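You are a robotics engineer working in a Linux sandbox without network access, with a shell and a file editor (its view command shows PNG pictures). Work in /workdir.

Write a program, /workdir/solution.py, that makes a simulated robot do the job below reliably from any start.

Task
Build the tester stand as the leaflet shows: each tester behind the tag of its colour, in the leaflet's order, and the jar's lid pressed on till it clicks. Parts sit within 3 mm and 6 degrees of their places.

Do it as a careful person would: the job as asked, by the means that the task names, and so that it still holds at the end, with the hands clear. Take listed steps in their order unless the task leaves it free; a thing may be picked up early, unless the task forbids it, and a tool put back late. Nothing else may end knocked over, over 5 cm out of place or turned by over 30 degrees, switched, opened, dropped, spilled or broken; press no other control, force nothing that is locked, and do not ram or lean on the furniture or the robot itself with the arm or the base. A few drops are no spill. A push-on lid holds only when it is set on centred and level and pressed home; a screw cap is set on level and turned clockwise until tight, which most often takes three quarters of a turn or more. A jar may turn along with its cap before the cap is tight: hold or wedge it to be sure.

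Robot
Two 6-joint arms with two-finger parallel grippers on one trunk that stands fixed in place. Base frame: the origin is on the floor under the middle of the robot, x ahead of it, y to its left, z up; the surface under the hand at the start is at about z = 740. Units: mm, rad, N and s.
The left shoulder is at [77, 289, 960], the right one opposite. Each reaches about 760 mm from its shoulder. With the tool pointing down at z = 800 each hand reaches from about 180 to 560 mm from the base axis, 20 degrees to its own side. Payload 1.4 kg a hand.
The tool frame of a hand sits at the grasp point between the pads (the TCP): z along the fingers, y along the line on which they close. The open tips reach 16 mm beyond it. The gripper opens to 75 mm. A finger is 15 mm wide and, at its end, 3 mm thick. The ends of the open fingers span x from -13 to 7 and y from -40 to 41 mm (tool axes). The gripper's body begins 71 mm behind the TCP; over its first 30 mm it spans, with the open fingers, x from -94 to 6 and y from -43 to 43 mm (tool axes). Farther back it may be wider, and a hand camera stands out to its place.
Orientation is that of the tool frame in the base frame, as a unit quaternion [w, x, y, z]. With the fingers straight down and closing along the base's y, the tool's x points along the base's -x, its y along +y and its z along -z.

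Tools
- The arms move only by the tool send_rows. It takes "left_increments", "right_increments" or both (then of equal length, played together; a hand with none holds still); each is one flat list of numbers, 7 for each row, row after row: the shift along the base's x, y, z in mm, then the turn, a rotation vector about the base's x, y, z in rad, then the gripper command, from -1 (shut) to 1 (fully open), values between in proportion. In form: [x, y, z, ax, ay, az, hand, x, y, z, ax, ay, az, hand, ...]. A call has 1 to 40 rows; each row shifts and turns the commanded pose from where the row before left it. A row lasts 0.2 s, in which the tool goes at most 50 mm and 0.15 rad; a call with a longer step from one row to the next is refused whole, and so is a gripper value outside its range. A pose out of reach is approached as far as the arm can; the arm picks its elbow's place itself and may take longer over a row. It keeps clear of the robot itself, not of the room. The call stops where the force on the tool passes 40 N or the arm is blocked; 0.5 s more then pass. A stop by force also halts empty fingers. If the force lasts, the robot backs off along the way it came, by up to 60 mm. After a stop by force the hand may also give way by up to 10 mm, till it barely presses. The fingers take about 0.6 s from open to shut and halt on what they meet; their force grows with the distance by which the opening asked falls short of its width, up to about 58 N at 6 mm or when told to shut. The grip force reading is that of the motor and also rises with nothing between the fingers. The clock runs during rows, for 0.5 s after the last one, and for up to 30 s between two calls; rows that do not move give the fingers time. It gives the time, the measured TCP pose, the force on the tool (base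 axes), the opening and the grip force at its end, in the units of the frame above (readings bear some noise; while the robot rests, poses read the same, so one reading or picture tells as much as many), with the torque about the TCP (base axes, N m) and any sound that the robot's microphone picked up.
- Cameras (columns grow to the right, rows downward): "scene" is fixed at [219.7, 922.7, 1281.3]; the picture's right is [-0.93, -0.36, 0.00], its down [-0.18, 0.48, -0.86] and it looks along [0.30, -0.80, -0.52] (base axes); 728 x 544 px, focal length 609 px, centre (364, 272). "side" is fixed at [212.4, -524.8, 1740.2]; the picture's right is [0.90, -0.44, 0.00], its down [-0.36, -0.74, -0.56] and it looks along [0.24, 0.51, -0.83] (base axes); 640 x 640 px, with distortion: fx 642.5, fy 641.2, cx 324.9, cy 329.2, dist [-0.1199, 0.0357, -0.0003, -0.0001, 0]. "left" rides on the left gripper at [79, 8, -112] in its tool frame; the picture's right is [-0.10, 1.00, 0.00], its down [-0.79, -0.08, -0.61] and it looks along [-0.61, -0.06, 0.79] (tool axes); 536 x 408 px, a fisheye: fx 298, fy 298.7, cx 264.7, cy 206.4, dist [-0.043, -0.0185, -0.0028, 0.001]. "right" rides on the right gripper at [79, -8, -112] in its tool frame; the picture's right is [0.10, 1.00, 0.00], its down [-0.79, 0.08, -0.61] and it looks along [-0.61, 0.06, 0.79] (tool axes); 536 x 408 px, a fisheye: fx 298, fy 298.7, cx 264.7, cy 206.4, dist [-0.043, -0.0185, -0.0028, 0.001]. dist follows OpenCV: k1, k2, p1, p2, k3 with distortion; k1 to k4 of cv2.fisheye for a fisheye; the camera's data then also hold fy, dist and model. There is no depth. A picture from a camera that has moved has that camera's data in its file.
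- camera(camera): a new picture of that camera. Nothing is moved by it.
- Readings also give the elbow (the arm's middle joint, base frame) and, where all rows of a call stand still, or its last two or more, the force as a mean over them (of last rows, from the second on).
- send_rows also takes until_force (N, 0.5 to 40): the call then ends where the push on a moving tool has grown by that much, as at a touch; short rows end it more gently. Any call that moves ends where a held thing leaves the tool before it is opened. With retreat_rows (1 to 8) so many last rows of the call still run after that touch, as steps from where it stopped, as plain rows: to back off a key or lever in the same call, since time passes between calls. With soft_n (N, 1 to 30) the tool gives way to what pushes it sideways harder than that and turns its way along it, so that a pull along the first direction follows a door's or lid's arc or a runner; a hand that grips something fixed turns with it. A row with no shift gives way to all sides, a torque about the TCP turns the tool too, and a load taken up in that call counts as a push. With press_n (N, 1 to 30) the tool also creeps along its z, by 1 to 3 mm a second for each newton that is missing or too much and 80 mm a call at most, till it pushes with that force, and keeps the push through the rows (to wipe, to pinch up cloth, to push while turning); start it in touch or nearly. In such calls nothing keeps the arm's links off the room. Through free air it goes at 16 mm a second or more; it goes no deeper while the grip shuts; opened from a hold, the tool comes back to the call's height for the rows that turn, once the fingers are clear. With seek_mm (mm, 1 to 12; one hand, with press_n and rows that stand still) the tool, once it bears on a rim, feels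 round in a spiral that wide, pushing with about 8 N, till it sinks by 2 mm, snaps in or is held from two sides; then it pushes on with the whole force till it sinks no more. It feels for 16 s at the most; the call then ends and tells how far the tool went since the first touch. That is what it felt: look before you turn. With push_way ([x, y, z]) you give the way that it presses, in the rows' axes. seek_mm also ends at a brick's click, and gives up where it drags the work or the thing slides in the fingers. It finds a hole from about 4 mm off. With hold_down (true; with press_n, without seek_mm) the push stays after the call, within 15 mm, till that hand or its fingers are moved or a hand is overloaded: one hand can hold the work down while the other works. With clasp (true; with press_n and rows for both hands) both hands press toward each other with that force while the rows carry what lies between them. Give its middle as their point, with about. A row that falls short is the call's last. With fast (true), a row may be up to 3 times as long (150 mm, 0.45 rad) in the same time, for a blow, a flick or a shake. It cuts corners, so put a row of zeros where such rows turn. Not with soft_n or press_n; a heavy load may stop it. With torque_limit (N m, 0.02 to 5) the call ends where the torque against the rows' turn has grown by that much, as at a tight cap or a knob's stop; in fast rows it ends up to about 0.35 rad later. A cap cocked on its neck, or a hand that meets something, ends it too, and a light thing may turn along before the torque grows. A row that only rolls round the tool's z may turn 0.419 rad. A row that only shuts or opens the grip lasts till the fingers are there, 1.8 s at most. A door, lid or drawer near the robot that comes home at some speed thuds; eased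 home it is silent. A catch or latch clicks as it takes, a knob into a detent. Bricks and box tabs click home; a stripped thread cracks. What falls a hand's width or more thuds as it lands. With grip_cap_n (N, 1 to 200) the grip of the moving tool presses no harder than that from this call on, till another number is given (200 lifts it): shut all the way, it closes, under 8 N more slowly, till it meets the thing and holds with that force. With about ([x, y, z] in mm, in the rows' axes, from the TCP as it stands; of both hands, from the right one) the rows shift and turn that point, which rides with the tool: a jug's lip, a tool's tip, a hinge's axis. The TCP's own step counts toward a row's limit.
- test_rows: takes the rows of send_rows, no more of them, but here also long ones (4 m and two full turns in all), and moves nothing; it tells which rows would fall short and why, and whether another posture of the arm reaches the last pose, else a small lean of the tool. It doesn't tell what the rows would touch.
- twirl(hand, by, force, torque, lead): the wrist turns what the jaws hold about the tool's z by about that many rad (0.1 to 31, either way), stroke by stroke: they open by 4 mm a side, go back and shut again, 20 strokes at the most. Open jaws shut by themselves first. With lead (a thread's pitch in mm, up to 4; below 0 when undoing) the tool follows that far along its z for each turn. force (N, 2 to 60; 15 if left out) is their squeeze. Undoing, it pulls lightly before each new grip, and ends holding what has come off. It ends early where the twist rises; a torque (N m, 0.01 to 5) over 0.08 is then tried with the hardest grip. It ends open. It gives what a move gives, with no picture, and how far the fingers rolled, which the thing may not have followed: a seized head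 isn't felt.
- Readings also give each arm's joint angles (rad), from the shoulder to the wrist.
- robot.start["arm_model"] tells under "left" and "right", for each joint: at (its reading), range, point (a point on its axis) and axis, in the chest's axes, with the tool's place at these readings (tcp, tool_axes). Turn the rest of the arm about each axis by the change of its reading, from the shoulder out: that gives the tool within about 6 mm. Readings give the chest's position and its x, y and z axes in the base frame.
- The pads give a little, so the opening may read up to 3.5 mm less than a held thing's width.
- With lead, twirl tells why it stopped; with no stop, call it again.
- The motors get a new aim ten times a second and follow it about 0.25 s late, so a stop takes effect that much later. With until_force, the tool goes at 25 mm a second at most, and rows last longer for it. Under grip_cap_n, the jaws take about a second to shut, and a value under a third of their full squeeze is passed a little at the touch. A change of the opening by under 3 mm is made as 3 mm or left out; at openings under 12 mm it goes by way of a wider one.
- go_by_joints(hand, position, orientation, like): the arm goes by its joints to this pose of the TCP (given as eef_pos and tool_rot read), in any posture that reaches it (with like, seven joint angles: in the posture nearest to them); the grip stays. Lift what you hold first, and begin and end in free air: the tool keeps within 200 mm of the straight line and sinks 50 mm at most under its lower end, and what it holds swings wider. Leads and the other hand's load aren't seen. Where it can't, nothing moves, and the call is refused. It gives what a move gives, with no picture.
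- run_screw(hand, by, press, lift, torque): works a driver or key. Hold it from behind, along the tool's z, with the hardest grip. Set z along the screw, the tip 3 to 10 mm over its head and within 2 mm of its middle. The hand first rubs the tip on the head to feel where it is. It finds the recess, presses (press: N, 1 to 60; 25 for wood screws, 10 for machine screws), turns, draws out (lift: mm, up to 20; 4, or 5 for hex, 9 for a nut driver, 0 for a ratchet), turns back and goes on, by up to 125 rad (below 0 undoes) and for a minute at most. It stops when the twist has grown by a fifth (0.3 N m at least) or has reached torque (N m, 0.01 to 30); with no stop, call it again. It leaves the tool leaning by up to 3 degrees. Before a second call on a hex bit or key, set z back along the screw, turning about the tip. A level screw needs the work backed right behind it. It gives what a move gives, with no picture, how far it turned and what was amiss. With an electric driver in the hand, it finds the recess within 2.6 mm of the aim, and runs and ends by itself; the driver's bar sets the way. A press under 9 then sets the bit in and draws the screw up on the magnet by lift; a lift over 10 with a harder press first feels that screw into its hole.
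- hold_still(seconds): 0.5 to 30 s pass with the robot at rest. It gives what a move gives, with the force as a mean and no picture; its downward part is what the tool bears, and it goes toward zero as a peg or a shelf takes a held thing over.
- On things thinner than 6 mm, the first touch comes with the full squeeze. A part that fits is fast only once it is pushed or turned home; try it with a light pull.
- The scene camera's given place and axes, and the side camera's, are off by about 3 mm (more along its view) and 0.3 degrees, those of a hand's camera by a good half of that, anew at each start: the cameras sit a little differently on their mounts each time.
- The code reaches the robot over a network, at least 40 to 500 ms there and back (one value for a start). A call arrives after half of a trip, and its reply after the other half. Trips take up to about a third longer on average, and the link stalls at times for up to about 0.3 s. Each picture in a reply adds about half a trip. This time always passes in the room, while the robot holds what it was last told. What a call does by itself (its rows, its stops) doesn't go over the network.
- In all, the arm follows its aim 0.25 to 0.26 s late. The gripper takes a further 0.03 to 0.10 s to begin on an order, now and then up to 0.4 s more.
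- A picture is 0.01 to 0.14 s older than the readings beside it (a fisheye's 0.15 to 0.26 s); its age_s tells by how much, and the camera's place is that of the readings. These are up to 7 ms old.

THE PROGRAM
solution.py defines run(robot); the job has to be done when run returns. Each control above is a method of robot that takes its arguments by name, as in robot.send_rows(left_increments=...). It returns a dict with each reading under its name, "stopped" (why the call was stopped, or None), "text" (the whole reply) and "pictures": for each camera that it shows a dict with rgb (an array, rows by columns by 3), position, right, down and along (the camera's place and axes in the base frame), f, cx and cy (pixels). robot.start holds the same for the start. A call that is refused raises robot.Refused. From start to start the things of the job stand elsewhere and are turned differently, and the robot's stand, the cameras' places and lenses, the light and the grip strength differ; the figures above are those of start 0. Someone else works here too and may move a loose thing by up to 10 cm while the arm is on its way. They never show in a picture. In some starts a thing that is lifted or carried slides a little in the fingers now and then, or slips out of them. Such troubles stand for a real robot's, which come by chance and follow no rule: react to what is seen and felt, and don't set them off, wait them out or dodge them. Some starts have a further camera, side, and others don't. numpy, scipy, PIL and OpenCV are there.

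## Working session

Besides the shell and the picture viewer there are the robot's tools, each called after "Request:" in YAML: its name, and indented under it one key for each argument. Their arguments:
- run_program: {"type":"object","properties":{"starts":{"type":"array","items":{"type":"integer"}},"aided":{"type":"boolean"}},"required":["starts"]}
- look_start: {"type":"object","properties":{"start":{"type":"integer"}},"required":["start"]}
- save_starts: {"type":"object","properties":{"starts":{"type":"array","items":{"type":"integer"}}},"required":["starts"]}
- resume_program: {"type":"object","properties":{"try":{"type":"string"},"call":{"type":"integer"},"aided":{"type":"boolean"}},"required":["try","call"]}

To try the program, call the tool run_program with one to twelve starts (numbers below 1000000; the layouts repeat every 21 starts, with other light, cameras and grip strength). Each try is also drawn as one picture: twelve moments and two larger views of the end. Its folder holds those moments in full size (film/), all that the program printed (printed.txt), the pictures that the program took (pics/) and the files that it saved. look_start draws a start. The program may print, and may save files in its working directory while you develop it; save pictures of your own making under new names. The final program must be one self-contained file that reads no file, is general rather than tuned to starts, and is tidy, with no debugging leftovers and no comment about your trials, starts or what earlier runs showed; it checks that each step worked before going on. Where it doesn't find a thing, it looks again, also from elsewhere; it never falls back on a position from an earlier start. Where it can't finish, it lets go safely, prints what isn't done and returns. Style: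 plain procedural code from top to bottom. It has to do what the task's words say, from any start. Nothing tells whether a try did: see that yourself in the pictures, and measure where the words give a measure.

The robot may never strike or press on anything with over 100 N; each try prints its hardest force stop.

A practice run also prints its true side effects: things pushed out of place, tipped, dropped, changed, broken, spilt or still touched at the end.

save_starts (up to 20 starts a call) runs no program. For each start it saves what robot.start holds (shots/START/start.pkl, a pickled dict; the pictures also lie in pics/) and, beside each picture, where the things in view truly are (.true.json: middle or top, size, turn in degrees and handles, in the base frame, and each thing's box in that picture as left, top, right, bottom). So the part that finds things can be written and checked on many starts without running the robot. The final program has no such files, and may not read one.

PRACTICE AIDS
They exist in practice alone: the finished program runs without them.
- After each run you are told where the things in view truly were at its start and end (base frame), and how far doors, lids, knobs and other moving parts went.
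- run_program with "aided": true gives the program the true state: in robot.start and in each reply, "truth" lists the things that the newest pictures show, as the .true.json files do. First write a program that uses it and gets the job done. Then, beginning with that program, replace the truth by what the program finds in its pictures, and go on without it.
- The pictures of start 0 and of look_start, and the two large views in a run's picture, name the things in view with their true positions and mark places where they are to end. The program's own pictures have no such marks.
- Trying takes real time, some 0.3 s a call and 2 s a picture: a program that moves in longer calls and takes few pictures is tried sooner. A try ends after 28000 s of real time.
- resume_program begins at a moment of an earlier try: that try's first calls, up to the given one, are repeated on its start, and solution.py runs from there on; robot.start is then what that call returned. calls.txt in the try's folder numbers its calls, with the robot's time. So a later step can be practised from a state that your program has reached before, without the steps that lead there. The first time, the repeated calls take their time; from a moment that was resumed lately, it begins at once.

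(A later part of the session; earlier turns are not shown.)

View /workdir/viz/v.png

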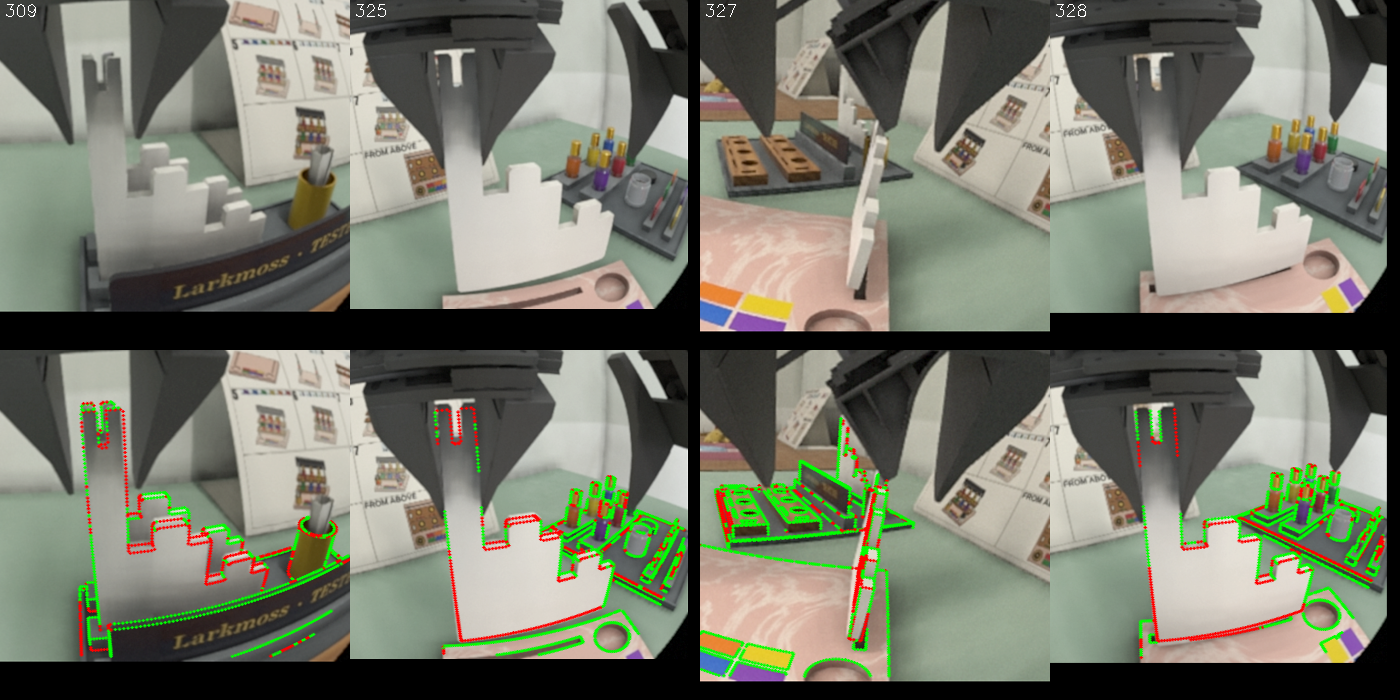

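```bash
cd /workdir && wc -l src/*.py && cat src/p1_geo.py src/p2_model.py
```

```text
   69 src/dev.py
  186 src/p1_geo.py
  217 src/p2_model.py
  333 src/p3_sight.py
  262 src/p4_arm.py
  186 src/p5_find.py
  134 src/p6_plan.py
  226 src/p7_hand.py
  175 src/p8_drag.py
   23 src/p9_job.py
 1811 total
"""Builds the tester stand.

Every thing has a 3D model whose edges are fitted to the pictures. One Kalman
filter holds the poses of the things, of the cameras and the errors of the
arms' joints. The arms are soft, so they are driven as springs: a command is
the wanted joint angle, plus the joint's lag, plus what a wanted push needs.

Units are mm, N and rad; angles written as plain numbers are degrees.
"""
import itertools

import cv2
import numpy as np
from scipy.ndimage import map_coordinates
from scipy.spatial import ConvexHull

TABLE = 740.0
HANDS = ('left', 'right')
COLOURS = ('red', 'orange', 'yellow', 'green', 'blue', 'purple')
UP = np.array([0.0, 0.0, 1.0])
RNG = np.random.default_rng(0)


# ---------------------------------------------------------------- geometry

def norm(v):
    return np.linalg.norm(v, axis=-1)


def unit(v):
    return np.asarray(v, float) / (norm(v)[..., None] + 1e-12)


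def rot(vector):
    return cv2.Rodrigues(np.array(vector, float))[0]


def rotvec(R):
    v = np.array([R[2, 1] - R[1, 2], R[0, 2] - R[2, 0], R[1, 0] - R[0, 1]]) / 2
    sine, cosine = norm(v), (np.trace(R) - 1) / 2
    if cosine < -0.999:
        return cv2.Rodrigues(np.ascontiguousarray(R))[0].ravel()
    return v * np.arctan2(sine, cosine) / max(sine, 1e-12)


def pose(p=(0, 0, 0), R=np.eye(3)):
    T = np.eye(4)
    T[:3, :3], T[:3, 3] = R, p
    return T


def shift(x=0.0, y=0.0, z=0.0):
    return pose((x, y, z))


def turn(x=0.0, y=0.0, z=0.0):
    """A rotation vector in degrees, as a pose."""
    return pose(R=rot(np.radians([x, y, z])))


def inv(T):
    return pose(-T[:3, :3].T @ T[:3, 3], T[:3, :3].T)


def apply(T, points):
    return np.asarray(points, float) @ T[:3, :3].T + T[:3, 3]


def blend(A, B, f):
    step = rotvec(B[:3, :3] @ A[:3, :3].T)
    return pose(A[:3, 3] + f * (B[:3, 3] - A[:3, 3]), rot(f * step) @ A[:3, :3])


def apart(A, B):
    """Distance (mm) and angle (degrees) between two poses."""
    return norm(A[:3, 3] - B[:3, 3]), np.degrees(norm(rotvec(A[:3, :3].T @ B[:3, :3])))


def yaw_of(T):
    return np.degrees(np.arctan2(T[1, 0], T[0, 0]))


def wrap(degrees):
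    return (degrees + 180) % 360 - 180


def pointing(heading, tilt):
    """A tool that points down, leans ahead by tilt and closes across its heading."""
    return turn(z=heading) @ turn(y=180 - tilt)


def twist(W):
    """Maps a small shift and turn in the frame W to a twist about the world's origin."""
    A = np.zeros((6, 6))
    A[:3, :3] = A[3:, 3:] = W[:3, :3]
    A[:3, 3:] = np.cross(W[:3, 3], W[:3, :3].T).T
    return A


def camera_pose(pic):
    u, _, v = np.linalg.svd(np.stack([pic['right'], pic['down'], pic['along']], 1))
    return pose(pic['position'], u @ v)


def radial(pic, r):
    """The lens's distortion factor at an angle (fisheye) or at a tangent."""
    d = pic.get('dist')
    if d is None:
        return 1.0
    terms = d[:4] if pic.get('model') == 'fisheye' else (d[0], d[1], d[4])
    return np.polyval([*terms[::-1], 1], r * r)


def project(pic, P):
    """Pixels of points given in the camera's frame."""
    side = norm(P[..., :2]) + 1e-9
    if pic.get('model') == 'fisheye':
        r = np.arctan2(side, P[..., 2])
    else:
        r = np.minimum(side / np.maximum(P[..., 2], 1e-3), 1.3)
    uv = P[..., :2] * (r * radial(pic, r) / side)[..., None]
    return uv * [pic['f'], pic.get('fy', pic['f'])] + [pic['cx'] - 0.5, pic['cy'] - 0.5]


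def sight_line(pic, pixels):
    uv = (pixels - [pic['cx'] - 0.5, pic['cy'] - 0.5]) / [pic['f'], pic.get('fy', pic['f'])]
    r = seen = norm(uv) + 1e-9
    for _ in range(8):
        r = np.minimum(seen / radial(pic, r), 1.5)
    angle = r if pic.get('model') == 'fisheye' else np.arctan(r)
    return np.concatenate([uv * (np.sin(angle) / seen)[..., None], np.cos(angle)[..., None]], -1)


# -------------------------------------------------------------- kinematics

ROBOT = {}
ARM = {}
JOINTS = [0, 1, 3, 4, 5, 6]


def chain(hand, q):
    """The tool's pose, and the joints' axes and points, at the joint angles q."""
    arm = ARM[hand]
    T, axes, points = arm['chest'], [], []
    for axis, point, angle in zip(arm['axis'], arm['point'], q - arm['at']):
        axes.append(T[:3, :3] @ axis)
        points.append(T[:3, :3] @ point + T[:3, 3])
        R = rot(axis * angle)
        T = T @ pose(point - R @ point, R)
    return T @ arm['tool'], np.array(axes), np.array(points)


def jacobian(hand, q, about=None):
    T, axes, points = chain(hand, q)
    about = T[:3, 3] if about is None else about
    return T, np.vstack([np.cross(axes, about - points).T, axes.T])


def solve(hand, goal, q=None, limits=None):
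    """Joint angles for a tool pose, and by how much (mm) they miss it."""
    arm = ARM[hand]
    if q is None:
        q = np.array([-np.radians(bearing(hand, goal[:3, 3])), 0.9, 1.3, 0.5, 1.57, 0.0])
    scale, before, (low, high) = np.array([1, 1, 1, 200, 200, 200.0]), np.inf, arm['range'] if limits is None else limits
    for step in range(40):
        T, J = jacobian(hand, q)
        error = np.r_[goal[:3, 3] - T[:3, 3], rotvec(goal[:3, :3] @ T[:3, :3].T)] * scale
        miss, J = norm(error), J * scale[:, None]
        if miss < 0.01 or (step > 8 and miss > 0.97 * before):
            break
        for _ in range(2):
            move = J.T @ np.linalg.solve(J @ J.T + np.eye(6) * (1 + 2 * miss), error)
            J = J * ~((q <= low) & (move < 0) | (q >= high) & (move > 0))
        q, before = np.clip(q + move / max(1, abs(move).max() / 0.5), low, high), miss
    return q, miss


def bearing(hand, point):
    x, y = (point - ARM[hand]['base'])[:2]
    return np.degrees(np.arctan2(y, x))


def slack(hand, q):
    """How far (rad) the joints are from their limits."""
    low, high = ARM[hand]['range']
    return min((q - low).min(), (high - q).min())


# ------------------------------------------------------------------ models
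# A shape is a list of convex solids with points along their edges. A thing's
# frame lies in the middle of its foot, with its front towards -y.

PAINT = dict(
    table=(128, 160, 135), wall=(165, 178, 165), stone=(185, 165, 147), well=(142, 120, 105),
    slot=(70, 57, 48), wood=(132, 96, 56), hole=(54, 40, 20), white=(205, 220, 206),
    board=(42, 44, 44), tray=(83, 93, 91), rail=(106, 121, 117), gold=(165, 140, 35),
    brass=(150, 130, 30), dark=(55, 40, 15), lid=(50, 56, 53), glass=(135, 146, 143), beans=(45, 35, 27),
    paper=(150, 165, 150), finger=(45, 50, 45), red=(181, 52, 58), orange=(215, 120, 42),
    yellow=(206, 194, 38), green=(46, 148, 66), blue=(48, 102, 200), purple=(118, 68, 175))
SIDE_LIGHT = dict(glass=0.9, finger=1.0, paper=1.0, white=0.75, board=0.82, wood=0.64, gold=0.68)


def hull(corners, paint, edges=True):
    corners = np.array(corners, float)
    body = ConvexHull(corners)
    planes = np.unique(body.equations.round(6) + 0.0, axis=0)
    corners = corners[body.vertices]
    on = abs(corners @ planes[:, :3].T + planes[:, 3]) < 1e-3
    pairs = [(corners[i], corners[j]) for i in range(len(corners)) for j in range(i)
             if edges and (on[i] & on[j]).sum() >= 2]
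    return dict(planes=planes, corners=corners, paint=paint, edges=pairs)


def box(xs, ys, zs, paint, edges=True):
    return hull(list(itertools.product(xs, ys, zs)), paint, edges)


def cylinder(x, y, zs, r, paint, rims=None, outline=True):
    return dict(cylinder=(x, y, *zs, r), corners=[(x - r, y - r, zs[0]), (x + r, y + r, zs[1])],
                paint=paint, rims=zs if rims is None else rims, outline=outline)


def patch(xs, ys, z, paint):
    solid = box(xs, ys, (z - 1, z + 0.02), paint)
    solid['edges'] = [(a, b) for a, b in solid['edges'] if min(a[2], b[2]) > z]
    return solid


def disc(x, y, z, r, paint, floor=None):
    """The mouth of a round hole; floor is the depth and the paint of its bottom."""
    return dict(cylinder(x, y, (z - 1, z + 0.02), r, paint, [z], False), floor=floor)


def span(half, middle=0.0):
    return middle - half, middle + half


def skin(solid):
    """A few points on a solid, for telling whether it hits something."""
    if 'cylinder' in solid:
        x, y, low, high, r = solid['cylinder']
        return [(x + r * np.cos(a), y + r * np.sin(a), z)
                for a in np.radians(range(0, 360, 45)) for z in (low, (low + high) / 2, high)]
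    return np.vstack([solid['corners']] + [np.linspace(a, b, 2 + int(norm(b - a) / 14))[1:-1]
                                           for a, b in solid['edges']])


def shape(solids):
    lines = []
    for solid in solids:
        for a, b in solid.get('edges', []):
            count = max(2, int(norm(b - a) / 2))
            f = (np.arange(count) + 0.5) / count
            lines.append((a + f[:, None] * (b - a), unit(b - a), 0))
        if 'cylinder' in solid:
            x, y, low, high, r = solid['cylinder']
            angle = np.linspace(0, 2 * np.pi, int(r * 3), endpoint=False)
            ring = np.c_[np.cos(angle), np.sin(angle), 0 * angle]
            lines += [((x, y, z) + r * ring, np.cross(UP, ring), 0) for z in solid['rims']]
            if solid['outline']:
                axis = (x, y, 0) + np.arange(low + 1, high, 2)[:, None] * UP
                lines += [(axis, UP, -r), (axis, UP, r)]
    lines = lines or [(np.zeros((0, 3)), UP, 0)]
    corners = np.vstack([solid['corners'] for solid in solids])
    return dict(
        solids=solids, low=corners.min(0), high=corners.max(0),
        skin=np.vstack([skin(solid) for solid in solids]),
        points=np.vstack([p for p, _, _ in lines]),
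        tangents=np.vstack([np.broadcast_to(t, p.shape) for p, t, _ in lines]),
        outline=np.concatenate([np.full(len(p), float(r)) for p, _, r in lines]),
        edge=np.concatenate([np.full(len(p), k) for k, (p, _, _) in enumerate(lines)]))


def plinth_solids():
    solids = [box(span(115), span(95), (0, 20), 'stone')]
    for side in (-1, 1):
        solids += [patch(span(4.25, 95 * side), span(60.25, 28), 20, 'slot'),
                   disc(84 * side, -65, 20, 20.4, 'well')]
    return solids + [patch(span(16.3, 36 * (k % 3 - 1)), span(8.9, -54 - 21 * (k // 3)), 20, colour)
                     for k, colour in enumerate(COLOURS)]


def step_solids():
    solids = [box(span(108), span(24), (0, 16), 'wood')]
    solids += [patch(span(4.35, x), span(10.3), 16, 'hole') for x in (-95, 95)]
    for x in (-58, 0, 58):
        solids += [disc(x, 7, 16, 12.9, 'hole'), patch(span(18.4, x), span(1.8, -16), 16, 'hole')]
    return solids


def side_solids():
    blocks = [((-60, -10), (0, 42)), ((-10, 40), (0, 76)), ((40, 60), (0, 137)),
              ((40, 47.5), (137, 155)), ((52.5, 60), (137, 155))]
    solids = [box(span(4), ys, zs, 'white') for ys, zs in blocks]
    for y, z in ((-35, 42), (15, 76)):
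        outline = ((10, 0), (10, 12.5), (8.5, 14))
        solids.append(hull([(x, y + sign * w, z + h) for x in span(4) for sign in (-1, 1)
                            for w, h in outline], 'white'))
    return solids


def tray_solids(x, front, back, rails):
    rim = [((-x, 3 - x), (front, back)), ((x - 3, x), (front, back)),
           (span(x - 3), (front, front + 3)), (span(x - 3), (back - 3, back))]
    return ([box(span(x - 3), (front + 3, back - 3), (0, 6), 'tray', False)]
            + [box(xs, ys, (0, 9), 'tray') for xs, ys in rim]
            + [box(xs, ys, (6, top), 'rail') for xs, ys, top in rails])


FINGER = np.array([(-50, 4.4, 23.3, -67.5), (-12, 0.3, 7.5, -27), (15, 0, 2.6, -5.8)])


def finger_solids(side):
    """FINGER lists levels: the tool's z, inner face, outer face and back edge."""
    rings = [[(x, side * y, z) for x in (6.5, back) for y in (inner, outer)]
             for z, inner, outer, back in FINGER]
    return [hull(rings[0] + rings[1], 'finger'), hull(rings[1] + rings[2], 'finger'),
            box((-94, 7), (side * 3.3, side * 24), (-70, -50), 'finger', False)]


SHAPES = {name: shape(solids) for name, solids in {
    'plinth': plinth_solids(),
    'step': step_solids(),
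    'side': side_solids(),
    'board': [box(span(111), span(2), (10, 60), 'board')]
             + [box(xs, span(2), (0, 10), 'board') for xs in ((-111, -99.4), span(90.6), (99.4, 111))],
    'cup': [cylinder(0, 0, (0, 49), 18.7, 'brass', [0]), cylinder(0, 0, (49, 50), 19.6, 'brass', [50], False),
            disc(0, 0, 50, 17.4, 'dark'),
            cylinder(0, 0, (50, 80), 11, 'paper', [], False)],
    'jar': [cylinder(0, 0, (2, 32), 20, 'glass', [2]), cylinder(0, 0, (32, 42), 18.3, 'glass', [42]),
            disc(0, 0, 42, 16.3, 'glass', (12, 'beans'))],
    'lid': [cylinder(0, 0, (0, 13.2), 20.8, 'lid')],
    'left tray': tray_solids(129.5, -172, 107.3, [(span(120), span(9.3), 27.4)]
                             + [((-123, 13), span(11, y), 19.6) for y in (45, 88)]),
    'right tray': tray_solids(128.3, -183, 94, [(span(105), span(18.2, y), 18) for y in (0, 60.5)]
                              + [(span(105), span(8, y), 16) for y in (-114, -154)]),
    **{'tag ' + c: [box(span(17.8), span(1.4), (0.15, 29.85), c)] for c in COLOURS},
    **{'tester ' + c: [cylinder(0, 0, (0, 42), 12.4, c, []), cylinder(0, 0, (50, 72), 8.8, 'gold')]
       for c in COLOURS},
    'finger +': finger_solids(1),
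    'finger -': finger_solids(-1),
    'palm': [box((-90, 8), span(44), (-88, -62), 'finger', False),
             cylinder(-45, 0, (-280, -88), 36, 'finger', [], False)],
}.items()}


def crossing(solid, eye, rays):
    """Where rays enter and leave a solid, and the normal at the entry."""
    if 'planes' in solid:
        normals = solid['planes'][:, :3]
        rate = rays @ normals.T
        t = -(normals @ eye + solid['planes'][:, 3]) / np.where(abs(rate) < 1e-9, 1e-9, rate)
        entries = np.where(rate <= -1e-9, t, -np.inf)
        return entries.max(1), np.where(rate > -1e-9, t, np.inf).min(1), normals[entries.argmax(1)]
    x, y, low, high, r = solid['cylinder']
    flat, p = rays * [1, 1, 0], (eye - (x, y, 0)) * [1, 1, 0]
    a, b = (flat ** 2).sum(1) + 1e-12, flat @ p
    square = b * b - a * (p @ p - r * r)
    root = np.sqrt(np.maximum(square, 0))
    rise = np.where(abs(rays[:, 2]) < 1e-9, 1e-9, rays[:, 2])
    ends = np.sort([(low - eye[2]) / rise, (high - eye[2]) / rise], 0)
    wall = (-b - root) / a
    normal = np.where((wall > ends[0])[:, None], (p + wall[:, None] * flat) / r,
                      -np.sign(rise)[:, None] * UP)
    leave = np.where(square > 0, np.minimum((root - b) / a, ends[1]), -np.inf)
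    return np.maximum(wall, ends[0]), leave, normal


def cast(items, eye, rays):
    """Depth, colour and item number along rays; items are (shape, pose) pairs."""
    depth = np.minimum((TABLE - eye[2]) / np.minimum(rays[:, 2], -1e-3), 5000)
    spot = eye + depth[:, None] * rays
    on_table = (spot[:, 0] > 130) & (spot[:, 0] < 950) & (abs(spot[:, 1] - 80) < 650)
    colour = np.where(on_table[:, None], PAINT['table'], PAINT['wall']).astype(float)
    item = np.full(len(rays), -1)
    for k, (form, W) in enumerate(items):
        origin, local = (eye - W[:3, 3]) @ W[:3, :3], rays @ W[:3, :3]
        rate = 1 / np.where(abs(local) < 1e-9, 1e-9, local)
        a, b = (form['low'] - origin) * rate, (form['high'] - origin) * rate
        enter, leave = np.minimum(a, b).max(1), np.maximum(a, b).min(1)
        near = np.nonzero((enter < leave) & (leave > 0) & (enter < depth))[0]
        for solid in form['solids'] if len(near) else []:
            enter, leave, normal = crossing(solid, origin, local[near])
            met = (enter < leave) & (enter > 0) & (enter < depth[near])
            dim = SIDE_LIGHT.get(solid['paint'], 0.56)
            light = dim + (1 - dim) * np.maximum(normal[met] @ W[2, :3], -0.3)
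            depth[near[met]], item[near[met]] = enter[met], k
            colour[near[met]] = light[:, None] * PAINT[solid['paint']]
            if solid.get('floor'):
                (x, y, _, top, r), (deep, paint), down = solid['cylinder'], solid['floor'], local[near[met]]
                spot = origin + down * (top - deep - origin[2]) / down[:, 2:]
                colour[near[met][norm(spot[:, :2] - (x, y)) < r]] = PAINT[paint]
    return depth, colour, item


def distance(solid, points):
    """About how far points lie outside a solid."""
    if 'planes' in solid:
        beyond = points @ solid['planes'][:, :3].T + solid['planes'][:, 3]
    else:
        x, y, low, high, r = solid['cylinder']
        beyond = np.c_[norm(points[:, :2] - (x, y)) - r, low - points[:, 2], points[:, 2] - high]
    return norm(np.maximum(beyond, 0)) + np.minimum(beyond.max(1), 0)
```

```bash
cd /workdir && cat src/p3_sight.py
```

```text
# ------------------------------------------------------------------ filter
# Each node hangs on a parent (None is the room) and has six error states: a
# small shift and turn in its own frame, or, for a hand, its joints' errors.

NODES = {}
BELIEF = {'cov': np.zeros((0, 0))}


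def spread(x, y, z, about_x, about_y, about_z):
    return np.diag(np.r_[x, y, z, np.radians([about_x, about_y, about_z])] ** 2)


def on_surface(mm, degrees):
    return spread(mm, mm, 0.1, 0.03, 0.03, degrees)


def put(name, parent, T, cov):
    """Sets a node anew, with no memory of what was known of it."""
    if name not in NODES:
        start = len(BELIEF['cov'])
        kind = name if name in SHAPES else name.split()[0]
        NODES[name] = dict(states=slice(start, start + 6), shape=SHAPES.get(kind), lost=False, seen=True)
        BELIEF['cov'] = np.pad(BELIEF['cov'], (0, 6))
    NODES[name].update(parent=parent, T=T)
    states = NODES[name]['states']
    BELIEF['cov'][states], BELIEF['cov'][:, states] = 0, 0
    loosen(name, cov)


def loosen(name, cov):
    states = NODES[name]['states']
    BELIEF['cov'][states, states] += cov


def joints(hand):
    """The true joint angles, as far as they are known."""
    return ARM[hand]['read'] + NODES[hand]['T']


def where(name):
    if name is None:
        return np.eye(4)
    if name in HANDS:
        return chain(name, joints(name))[0]
    return where(NODES[name]['parent']) @ NODES[name]['T']


def lineage(name):
    return [] if name is None else [name] + lineage(NODES[name]['parent'])


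def leverage(name):
    """The node's twist in the room for each error state."""
    A = np.zeros((6, len(BELIEF['cov'])))
    for link in lineage(name):
        A[:, NODES[link]['states']] = (jacobian(link, joints(link), np.zeros(3))[1]
                                       if link in HANDS else twist(where(link)))
    return A


def hang(name, parent):
    """Gives a node a new parent and leaves it where it is."""
    W, F = where(name), np.eye(len(BELIEF['cov']))
    F[NODES[name]['states']] = np.linalg.solve(twist(W), leverage(name) - leverage(parent))
    BELIEF['cov'] = F @ BELIEF['cov'] @ F.T
    NODES[name].update(parent=parent, T=inv(where(parent)) @ W)


def correct(errors):
    for name, node in NODES.items():
        e = errors[node['states']]
        node['T'] = node['T'] + e if name in HANDS else node['T'] @ pose(e[:3], rot(e[3:]))


def constrain(H, wanted, sigma):
    """A Kalman update: H times the errors is measured as wanted."""
    cov = BELIEF['cov']
    gain = np.linalg.solve(H @ cov @ H.T + np.diag(np.square(sigma)), H @ cov).T
    correct(gain @ wanted)
    cov = cov - gain @ H @ cov
    BELIEF['cov'] = (cov + cov.T) / 2


def drift(hand):
    """The joints' errors change as the arm moves."""
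    arm = ARM[hand]
    moved, arm['looked'] = abs(arm['read'] - arm['looked']), arm['read']
    moved[1:4] += 0.3 * norm(moved[1:4])
    loosen(hand, np.diag(np.minimum(moved, 0.0025) ** 2 + np.minimum(0.022 * moved, 0.015) ** 2 + 1e-8))


def remember():
    return BELIEF['cov'].copy(), {name: dict(node) for name, node in NODES.items()}


def restore(memory):
    BELIEF['cov'] = memory[0].copy()
    for name, node in memory[1].items():
        NODES[name].update(node)


def things():
    return [name for name, node in NODES.items()
            if node['shape'] and not any(NODES[link]['lost'] for link in lineage(name))]


def scenery():
    """Shapes and poses of all things and of both hands, by name."""
    items = {name: (NODES[name]['shape'], where(name)) for name in things()}
    for hand in HANDS:
        T, half = where(hand), ARM[hand]['opening'] / 2
        items[hand + ' +'] = SHAPES['finger +'], T @ shift(y=half)
        items[hand + ' -'] = SHAPES['finger -'], T @ shift(y=-half)
        items[hand + ' palm'] = SHAPES['palm'], T
    return items


# ------------------------------------------------------------------- sight

def log_colour(colour):
    return np.log(colour + 10.0)


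def subset(samples, keep):
    return {key: value[keep] for key, value in samples.items()}


def inside(pic, pixels, border=4):
    size = np.array(pic['rgb'].shape[1::-1])
    ok = ((pixels > border) & (pixels < size - 1 - border)).all(-1)
    return ok & (norm(pixels - size / 2) < 275) if pic.get('model') == 'fisheye' else ok


def edge_samples(pic, names, items, spacing=3.0):
    """Points on the edges that the picture should show, with their contrast.

    Along a faint outline the light decides which side is the brighter one.
    """
    C, keys, rows = where(pic['node']), list(items), []
    eye, to_camera, models = C[:3, 3], inv(C), list(items.values())
    for name in names:
        form, W = items[name]
        local, r = form['points'].copy(), form['outline']
        toward = (apply(inv(W), eye) - local) * [1, 1, 0]
        lean = np.minimum(abs(r) / (norm(toward) + 1e-9), 1)
        local += ((abs(r) * lean)[:, None] * unit(toward)
                  + (r * np.sqrt(1 - lean ** 2))[:, None] * np.cross(UP, unit(toward)))
        P = apply(W, local)
        Pc = apply(to_camera, P)
        pixel = project(pic, Pc)
        along = project(pic, Pc + form['tangents'] @ (to_camera @ W)[:3, :3].T) - pixel
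        ok = (inside(pic, pixel) | ('wide' in pic)) & (Pc[:, 2] > 0.45 * norm(Pc)) & (norm(along) * norm(Pc) > 0.24 * pic['f'])
        ok &= np.diff(np.floor(np.cumsum(2 * norm(along)) / spacing), prepend=-1) > 0
        k = keys.index(name)
        rows.append((np.full(ok.sum(), k), 1000 * k + form['edge'][ok], P[ok], pixel[ok],
                     unit(along[ok])[:, ::-1] * [-1, 1]))
    s = dict(zip(('item', 'edge', 'point', 'pixel', 'normal'), map(np.concatenate, zip(*rows))))
    s['range'] = norm(s['point'] - eye)
    s = subset(s, cast(models, eye, unit(s['point'] - eye))[0] > s['range'] - 0.6)
    beside = s['pixel'][:, None] + np.array([-2.5, -0.4, 0.4, 2.5])[:, None] * s['normal'][:, None]
    depth, colour, item = cast(models, eye, sight_line(pic, beside.reshape(-1, 2)) @ C[:3, :3].T)
    depth, colour, item = depth.reshape(-1, 4), log_colour(colour).reshape(-1, 4, 3), item.reshape(-1, 4)
    step, own = colour[:, 2] - colour[:, 1], item == s['item'][:, None]
    outline = (abs(depth[:, 1] - depth[:, 2]) > 5) | (item[:, 1] != item[:, 2])
    s['faint'] = outline & (norm(step) < 0.6)
    s['contrast'] = np.where(s['faint'], 0.6, norm(step))
    s['hue'], s['level'] = unit(step), np.exp(colour[:, 1:3].mean(1))
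    clean = norm(colour[:, 3] - colour[:, 0] - step) < 0.35 * s['contrast']
    s['shading'] = (np.ptp(step, axis=1) < 0.15) & own[:, 1:3].all(1) & (s['contrast'] < 1.3) & ~s['faint']
    s['sure'] = (np.where(clean, 1, 0.25) * np.where(s['shading'], 0.25, 1) * np.where(s['faint'], 0.6, 1)
                 * np.clip(s['contrast'] / 0.6, 0, 1))
    s['name'] = np.array(keys)[s['item']]
    covered = ((depth < s['range'][:, None] - 6) & ~own).any(1)
    return subset(s, (s['contrast'] > 0.22) & ~covered)


def colours_at(pic, blur, pixels):
    if blur not in pic:
        pic[blur] = cv2.GaussianBlur(pic['rgb'].astype(np.float32), (0, 0), blur)
    flat = pixels.reshape(-1, 2).astype(np.float32)
    grid = np.pad(flat, ((0, 256 - len(flat) % 256), (0, 0))).reshape(-1, 256, 2)
    values = cv2.remap(pic[blur], grid, None, cv2.INTER_LINEAR, borderMode=cv2.BORDER_REPLICATE)
    return values.reshape(-1, 3)[:len(flat)].reshape(*pixels.shape[:-1], 3)


def find_edges(pic, s, reach):
    """For each sample, the offset (pixels) to the best fitting edge and its quality."""
    offsets = np.arange(-reach - 1.5, reach + 1.51, 0.5)
    across = s['pixel'][:, None] + offsets[:, None] * s['normal'][:, None]
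    along = (s['normal'][:, ::-1] * [1, -1])[:, None]
    profile = sum(colours_at(pic, 0.7, across + a * along) for a in (-1.2, 0, 1.2)) / 3
    rise = (profile[:, 4:] - profile[:, :-4]) / s['level'][:, None]
    change, offsets = log_colour(profile[:, 4:]) - log_colour(profile[:, :-4]), offsets[2:-2]
    slope, match = (np.where(s['faint'][:, None], norm(v), np.einsum('nsc,nc->ns', v, s['hue'])) for v in (rise, change))
    quality = np.clip(match / (0.3 * s['contrast'][:, None]), 0, 1.3)
    quality *= (match > 0.5 * norm(change)) & (match > 0.05 + 0.05 * s['faint'][:, None])
    peak = (slope[:, 1:-1] >= slope[:, :-2]) & (slope[:, 1:-1] > slope[:, 2:])
    score = quality[:, 1:-1] * peak * np.exp(-0.5 * (offsets[1:-1] / reach) ** 2)
    row, best = np.arange(len(score)), score.argmax(1) + 1
    a, b, c = slope[row, best - 1], slope[row, best], slope[row, best + 1]
    offset = offsets[best] + 0.25 * (a - c) / np.minimum(a - 2 * b + c, -1e-9)
    found = score.max(1) > 0.1
    return np.where(found, offset, 0), np.where(found, np.minimum(quality[row, best], 1), 0)


def edge_scores(pic, s, pixels, blur):
    """How well the samples fit (up to 1) when moved to each set of pixels."""
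    change = (log_colour(colours_at(pic, blur, pixels + s['normal'] * blur))
              - log_colour(colours_at(pic, blur, pixels - s['normal'] * blur)))
    size = norm(change)
    match = np.where(s['faint'], np.minimum(size - 0.05, 0.17), 1.5 * np.einsum('znc,nc->zn', change, s['hue']) - 0.5 * size)
    return np.clip(match / (0.35 * s['contrast']), -0.3, 1) @ s['sure'] / s['sure'].sum()


def pixel_leverage(pic, s, root):
    """How the samples' pixels move with z, where the errors are root times z."""
    C, own = where(pic['node']), leverage(pic['node'])
    Pc = apply(inv(C), s['point'])
    J = np.stack([project(pic, Pc + 0.1 * C[k, :3]) - s['pixel'] for k in range(3)], -1) * 10
    J = np.concatenate([J, np.cross(s['point'][:, None], J)], -1)
    B = np.zeros((len(J), 2, root.shape[1]))
    for name in np.unique(s['name']):
        node, mine = name if name in NODES else name.split()[0], s['name'] == name
        B[mine] = J[mine] @ ((leverage(node) - own) @ root)
    return B


def sweep(pic, s, root):
    """A coarse random search over the errors that move the edges most."""
    s = subset(s, RNG.permutation(len(s['item']))[:250])
    B = pixel_leverage(pic, s, root)
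    _, size, ways = np.linalg.svd(B.reshape(-1, B.shape[2]) / np.sqrt(len(B)), full_matrices=False)
    ways, size = ways[size > 0.7], size[size > 0.7]
    if not len(size):
        return np.zeros(B.shape[2])
    B, best, width, blur = B @ ways.T, np.zeros((1, len(size))), 1.3 * size, 4.0
    while width.max() > 0.4:
        blur = min(blur, max(1.0, 2 ** np.round(np.log2(width.max() / 3))))
        tries = best[RNG.integers(len(best), size=400)] + RNG.normal(size=(400, len(size))) * width / size
        tries = np.vstack([best, tries])
        score = edge_scores(pic, s, s['pixel'] + np.einsum('nak,zk->zna', B, tries), blur)
        best = tries[np.argsort(0.006 * (tries ** 2).sum(1) - score)[:10]]
        width = np.minimum(width, 0.55 * width.max())
    return best[0] @ ways


def fit(pic, names, enough=0.5):
    """Fits the named things to a picture and returns the share of edges that agree.

    The filter is left as it was unless that share is enough.
    """
    memory, size = remember(), len(BELIEF['cov'])
    root, z = np.linalg.cholesky(BELIEF['cov'] + 1e-11 * np.eye(size)), np.zeros(size)
    for reach in (0, 3, 2, 1.5):
        s = edge_samples(pic, names, scenery(), 2.0 if len(names) == 1 else 3.0)
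        if s['sure'].sum() < 10:
            restore(memory)
            return UNSEEN
        if not reach:
            move = sweep(pic, s, root)
        else:
            offset, quality = find_edges(pic, s, reach)
            H = np.einsum('na,nak->nk', s['normal'], pixel_leverage(pic, s, root))
            _, edge, count = np.unique(s['edge'], return_inverse=True, return_counts=True)
            item = np.unique(s['item'], return_inverse=True)[1]
            trust = np.array([TRUST.get(name.split()[-1], 1.0) for name in s['name']])
            shared = 0.15 ** 2 + (0.15 * pic['f'] / s['range']) ** 2
            base = quality * trust * s['sure'] / (0.4 ** 2 + count[edge] * shared)
            telling = s['sure'] * np.where((s['faint'] | s['shading']) & (quality == 0), 0.4, 1)
            move = np.zeros(size)
            for again in range(4):
                error = offset - H @ move
                good = (quality > 0) & (abs(error) < np.maximum(1.2, np.where(s['name'] == 'cup', 2, 1) * pic['f'] / s['range']))
                weight = base / (1 + (error / (0.3 * reach)) ** 2)
                if again or reach < 3:
                    agreeing = np.bincount(item, good * telling) / np.bincount(item, telling)
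                    weight *= np.clip(5 * agreeing - 1.5, 0.01, 1)[item]
                normal = np.eye(size) + H.T * weight @ H
                move = np.linalg.solve(normal, H.T * weight @ offset - z)
        z += move
        correct(root @ move)
    share = np.average(good, weights=telling)
    if share < enough:
        restore(memory)
    else:
        cov = root @ np.linalg.solve(normal, root.T)
        BELIEF['cov'] = (cov + cov.T) / 2
    return share


UNSEEN = -1.0
TRUST = {'+': 0.1, '-': 0.1, 'tray': 0.3, 'jar': 0.4}


def snap(camera):
    """A new picture; one from a hand that is still creeping is taken again."""
    for _ in range(4):
        pic = dict(ROBOT['link'].camera(camera=camera)['pictures'][camera], node='camera ' + camera)
        if camera not in HANDS:
            break
        arm = ARM[camera]
        before, arm['pose'] = arm['pose'], camera_pose(pic) @ inv(arm['mount'])
        arm['read'] = solve(camera, arm['pose'], arm['read'], arm['stops'])[0]
        if apart(before, arm['pose'])[0] < 1.2:
            break
    for hand in HANDS:
        drift(hand)
    return pic


def family(name):
    return [member for member in things() if name in lineage(member)]


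def look(camera, *wanted):
    """Takes a picture and fits the known things to it, largest group first, then the wanted ones."""
    pic, items, shares = snap(camera), scenery(), {}
    for name in things():
        loosen(name, spread(0.03, 0.03, 0.003, 0.001, 0.001, 0.02))
    groups = {root: [name for name in family(root) if name not in wanted] for root in things()
              if NODES[root]['parent'] is None and root not in wanted}
    sizes = {root: edge_samples(pic, names, items)['sure'].sum() for root, names in groups.items()}
    roots = [root for root in sorted(sizes, key=sizes.get, reverse=True) if sizes[root] > 15]
    for enough in (0.6, 0.5):
        shares = {root: fit(pic, groups[root], enough) for root in roots}
        if not shares or max(shares.values()) > enough or camera not in HANDS:
            break
        loosen(camera, np.eye(6) * 0.012 ** 2)
    pic['astray'] = [root for root in roots if UNSEEN < shares[root] < 0.4 and sizes[root] > 50]
    pic['share'] = {**shares, **{name: fit(pic, family(name)) for name in wanted}}
    return pic
```

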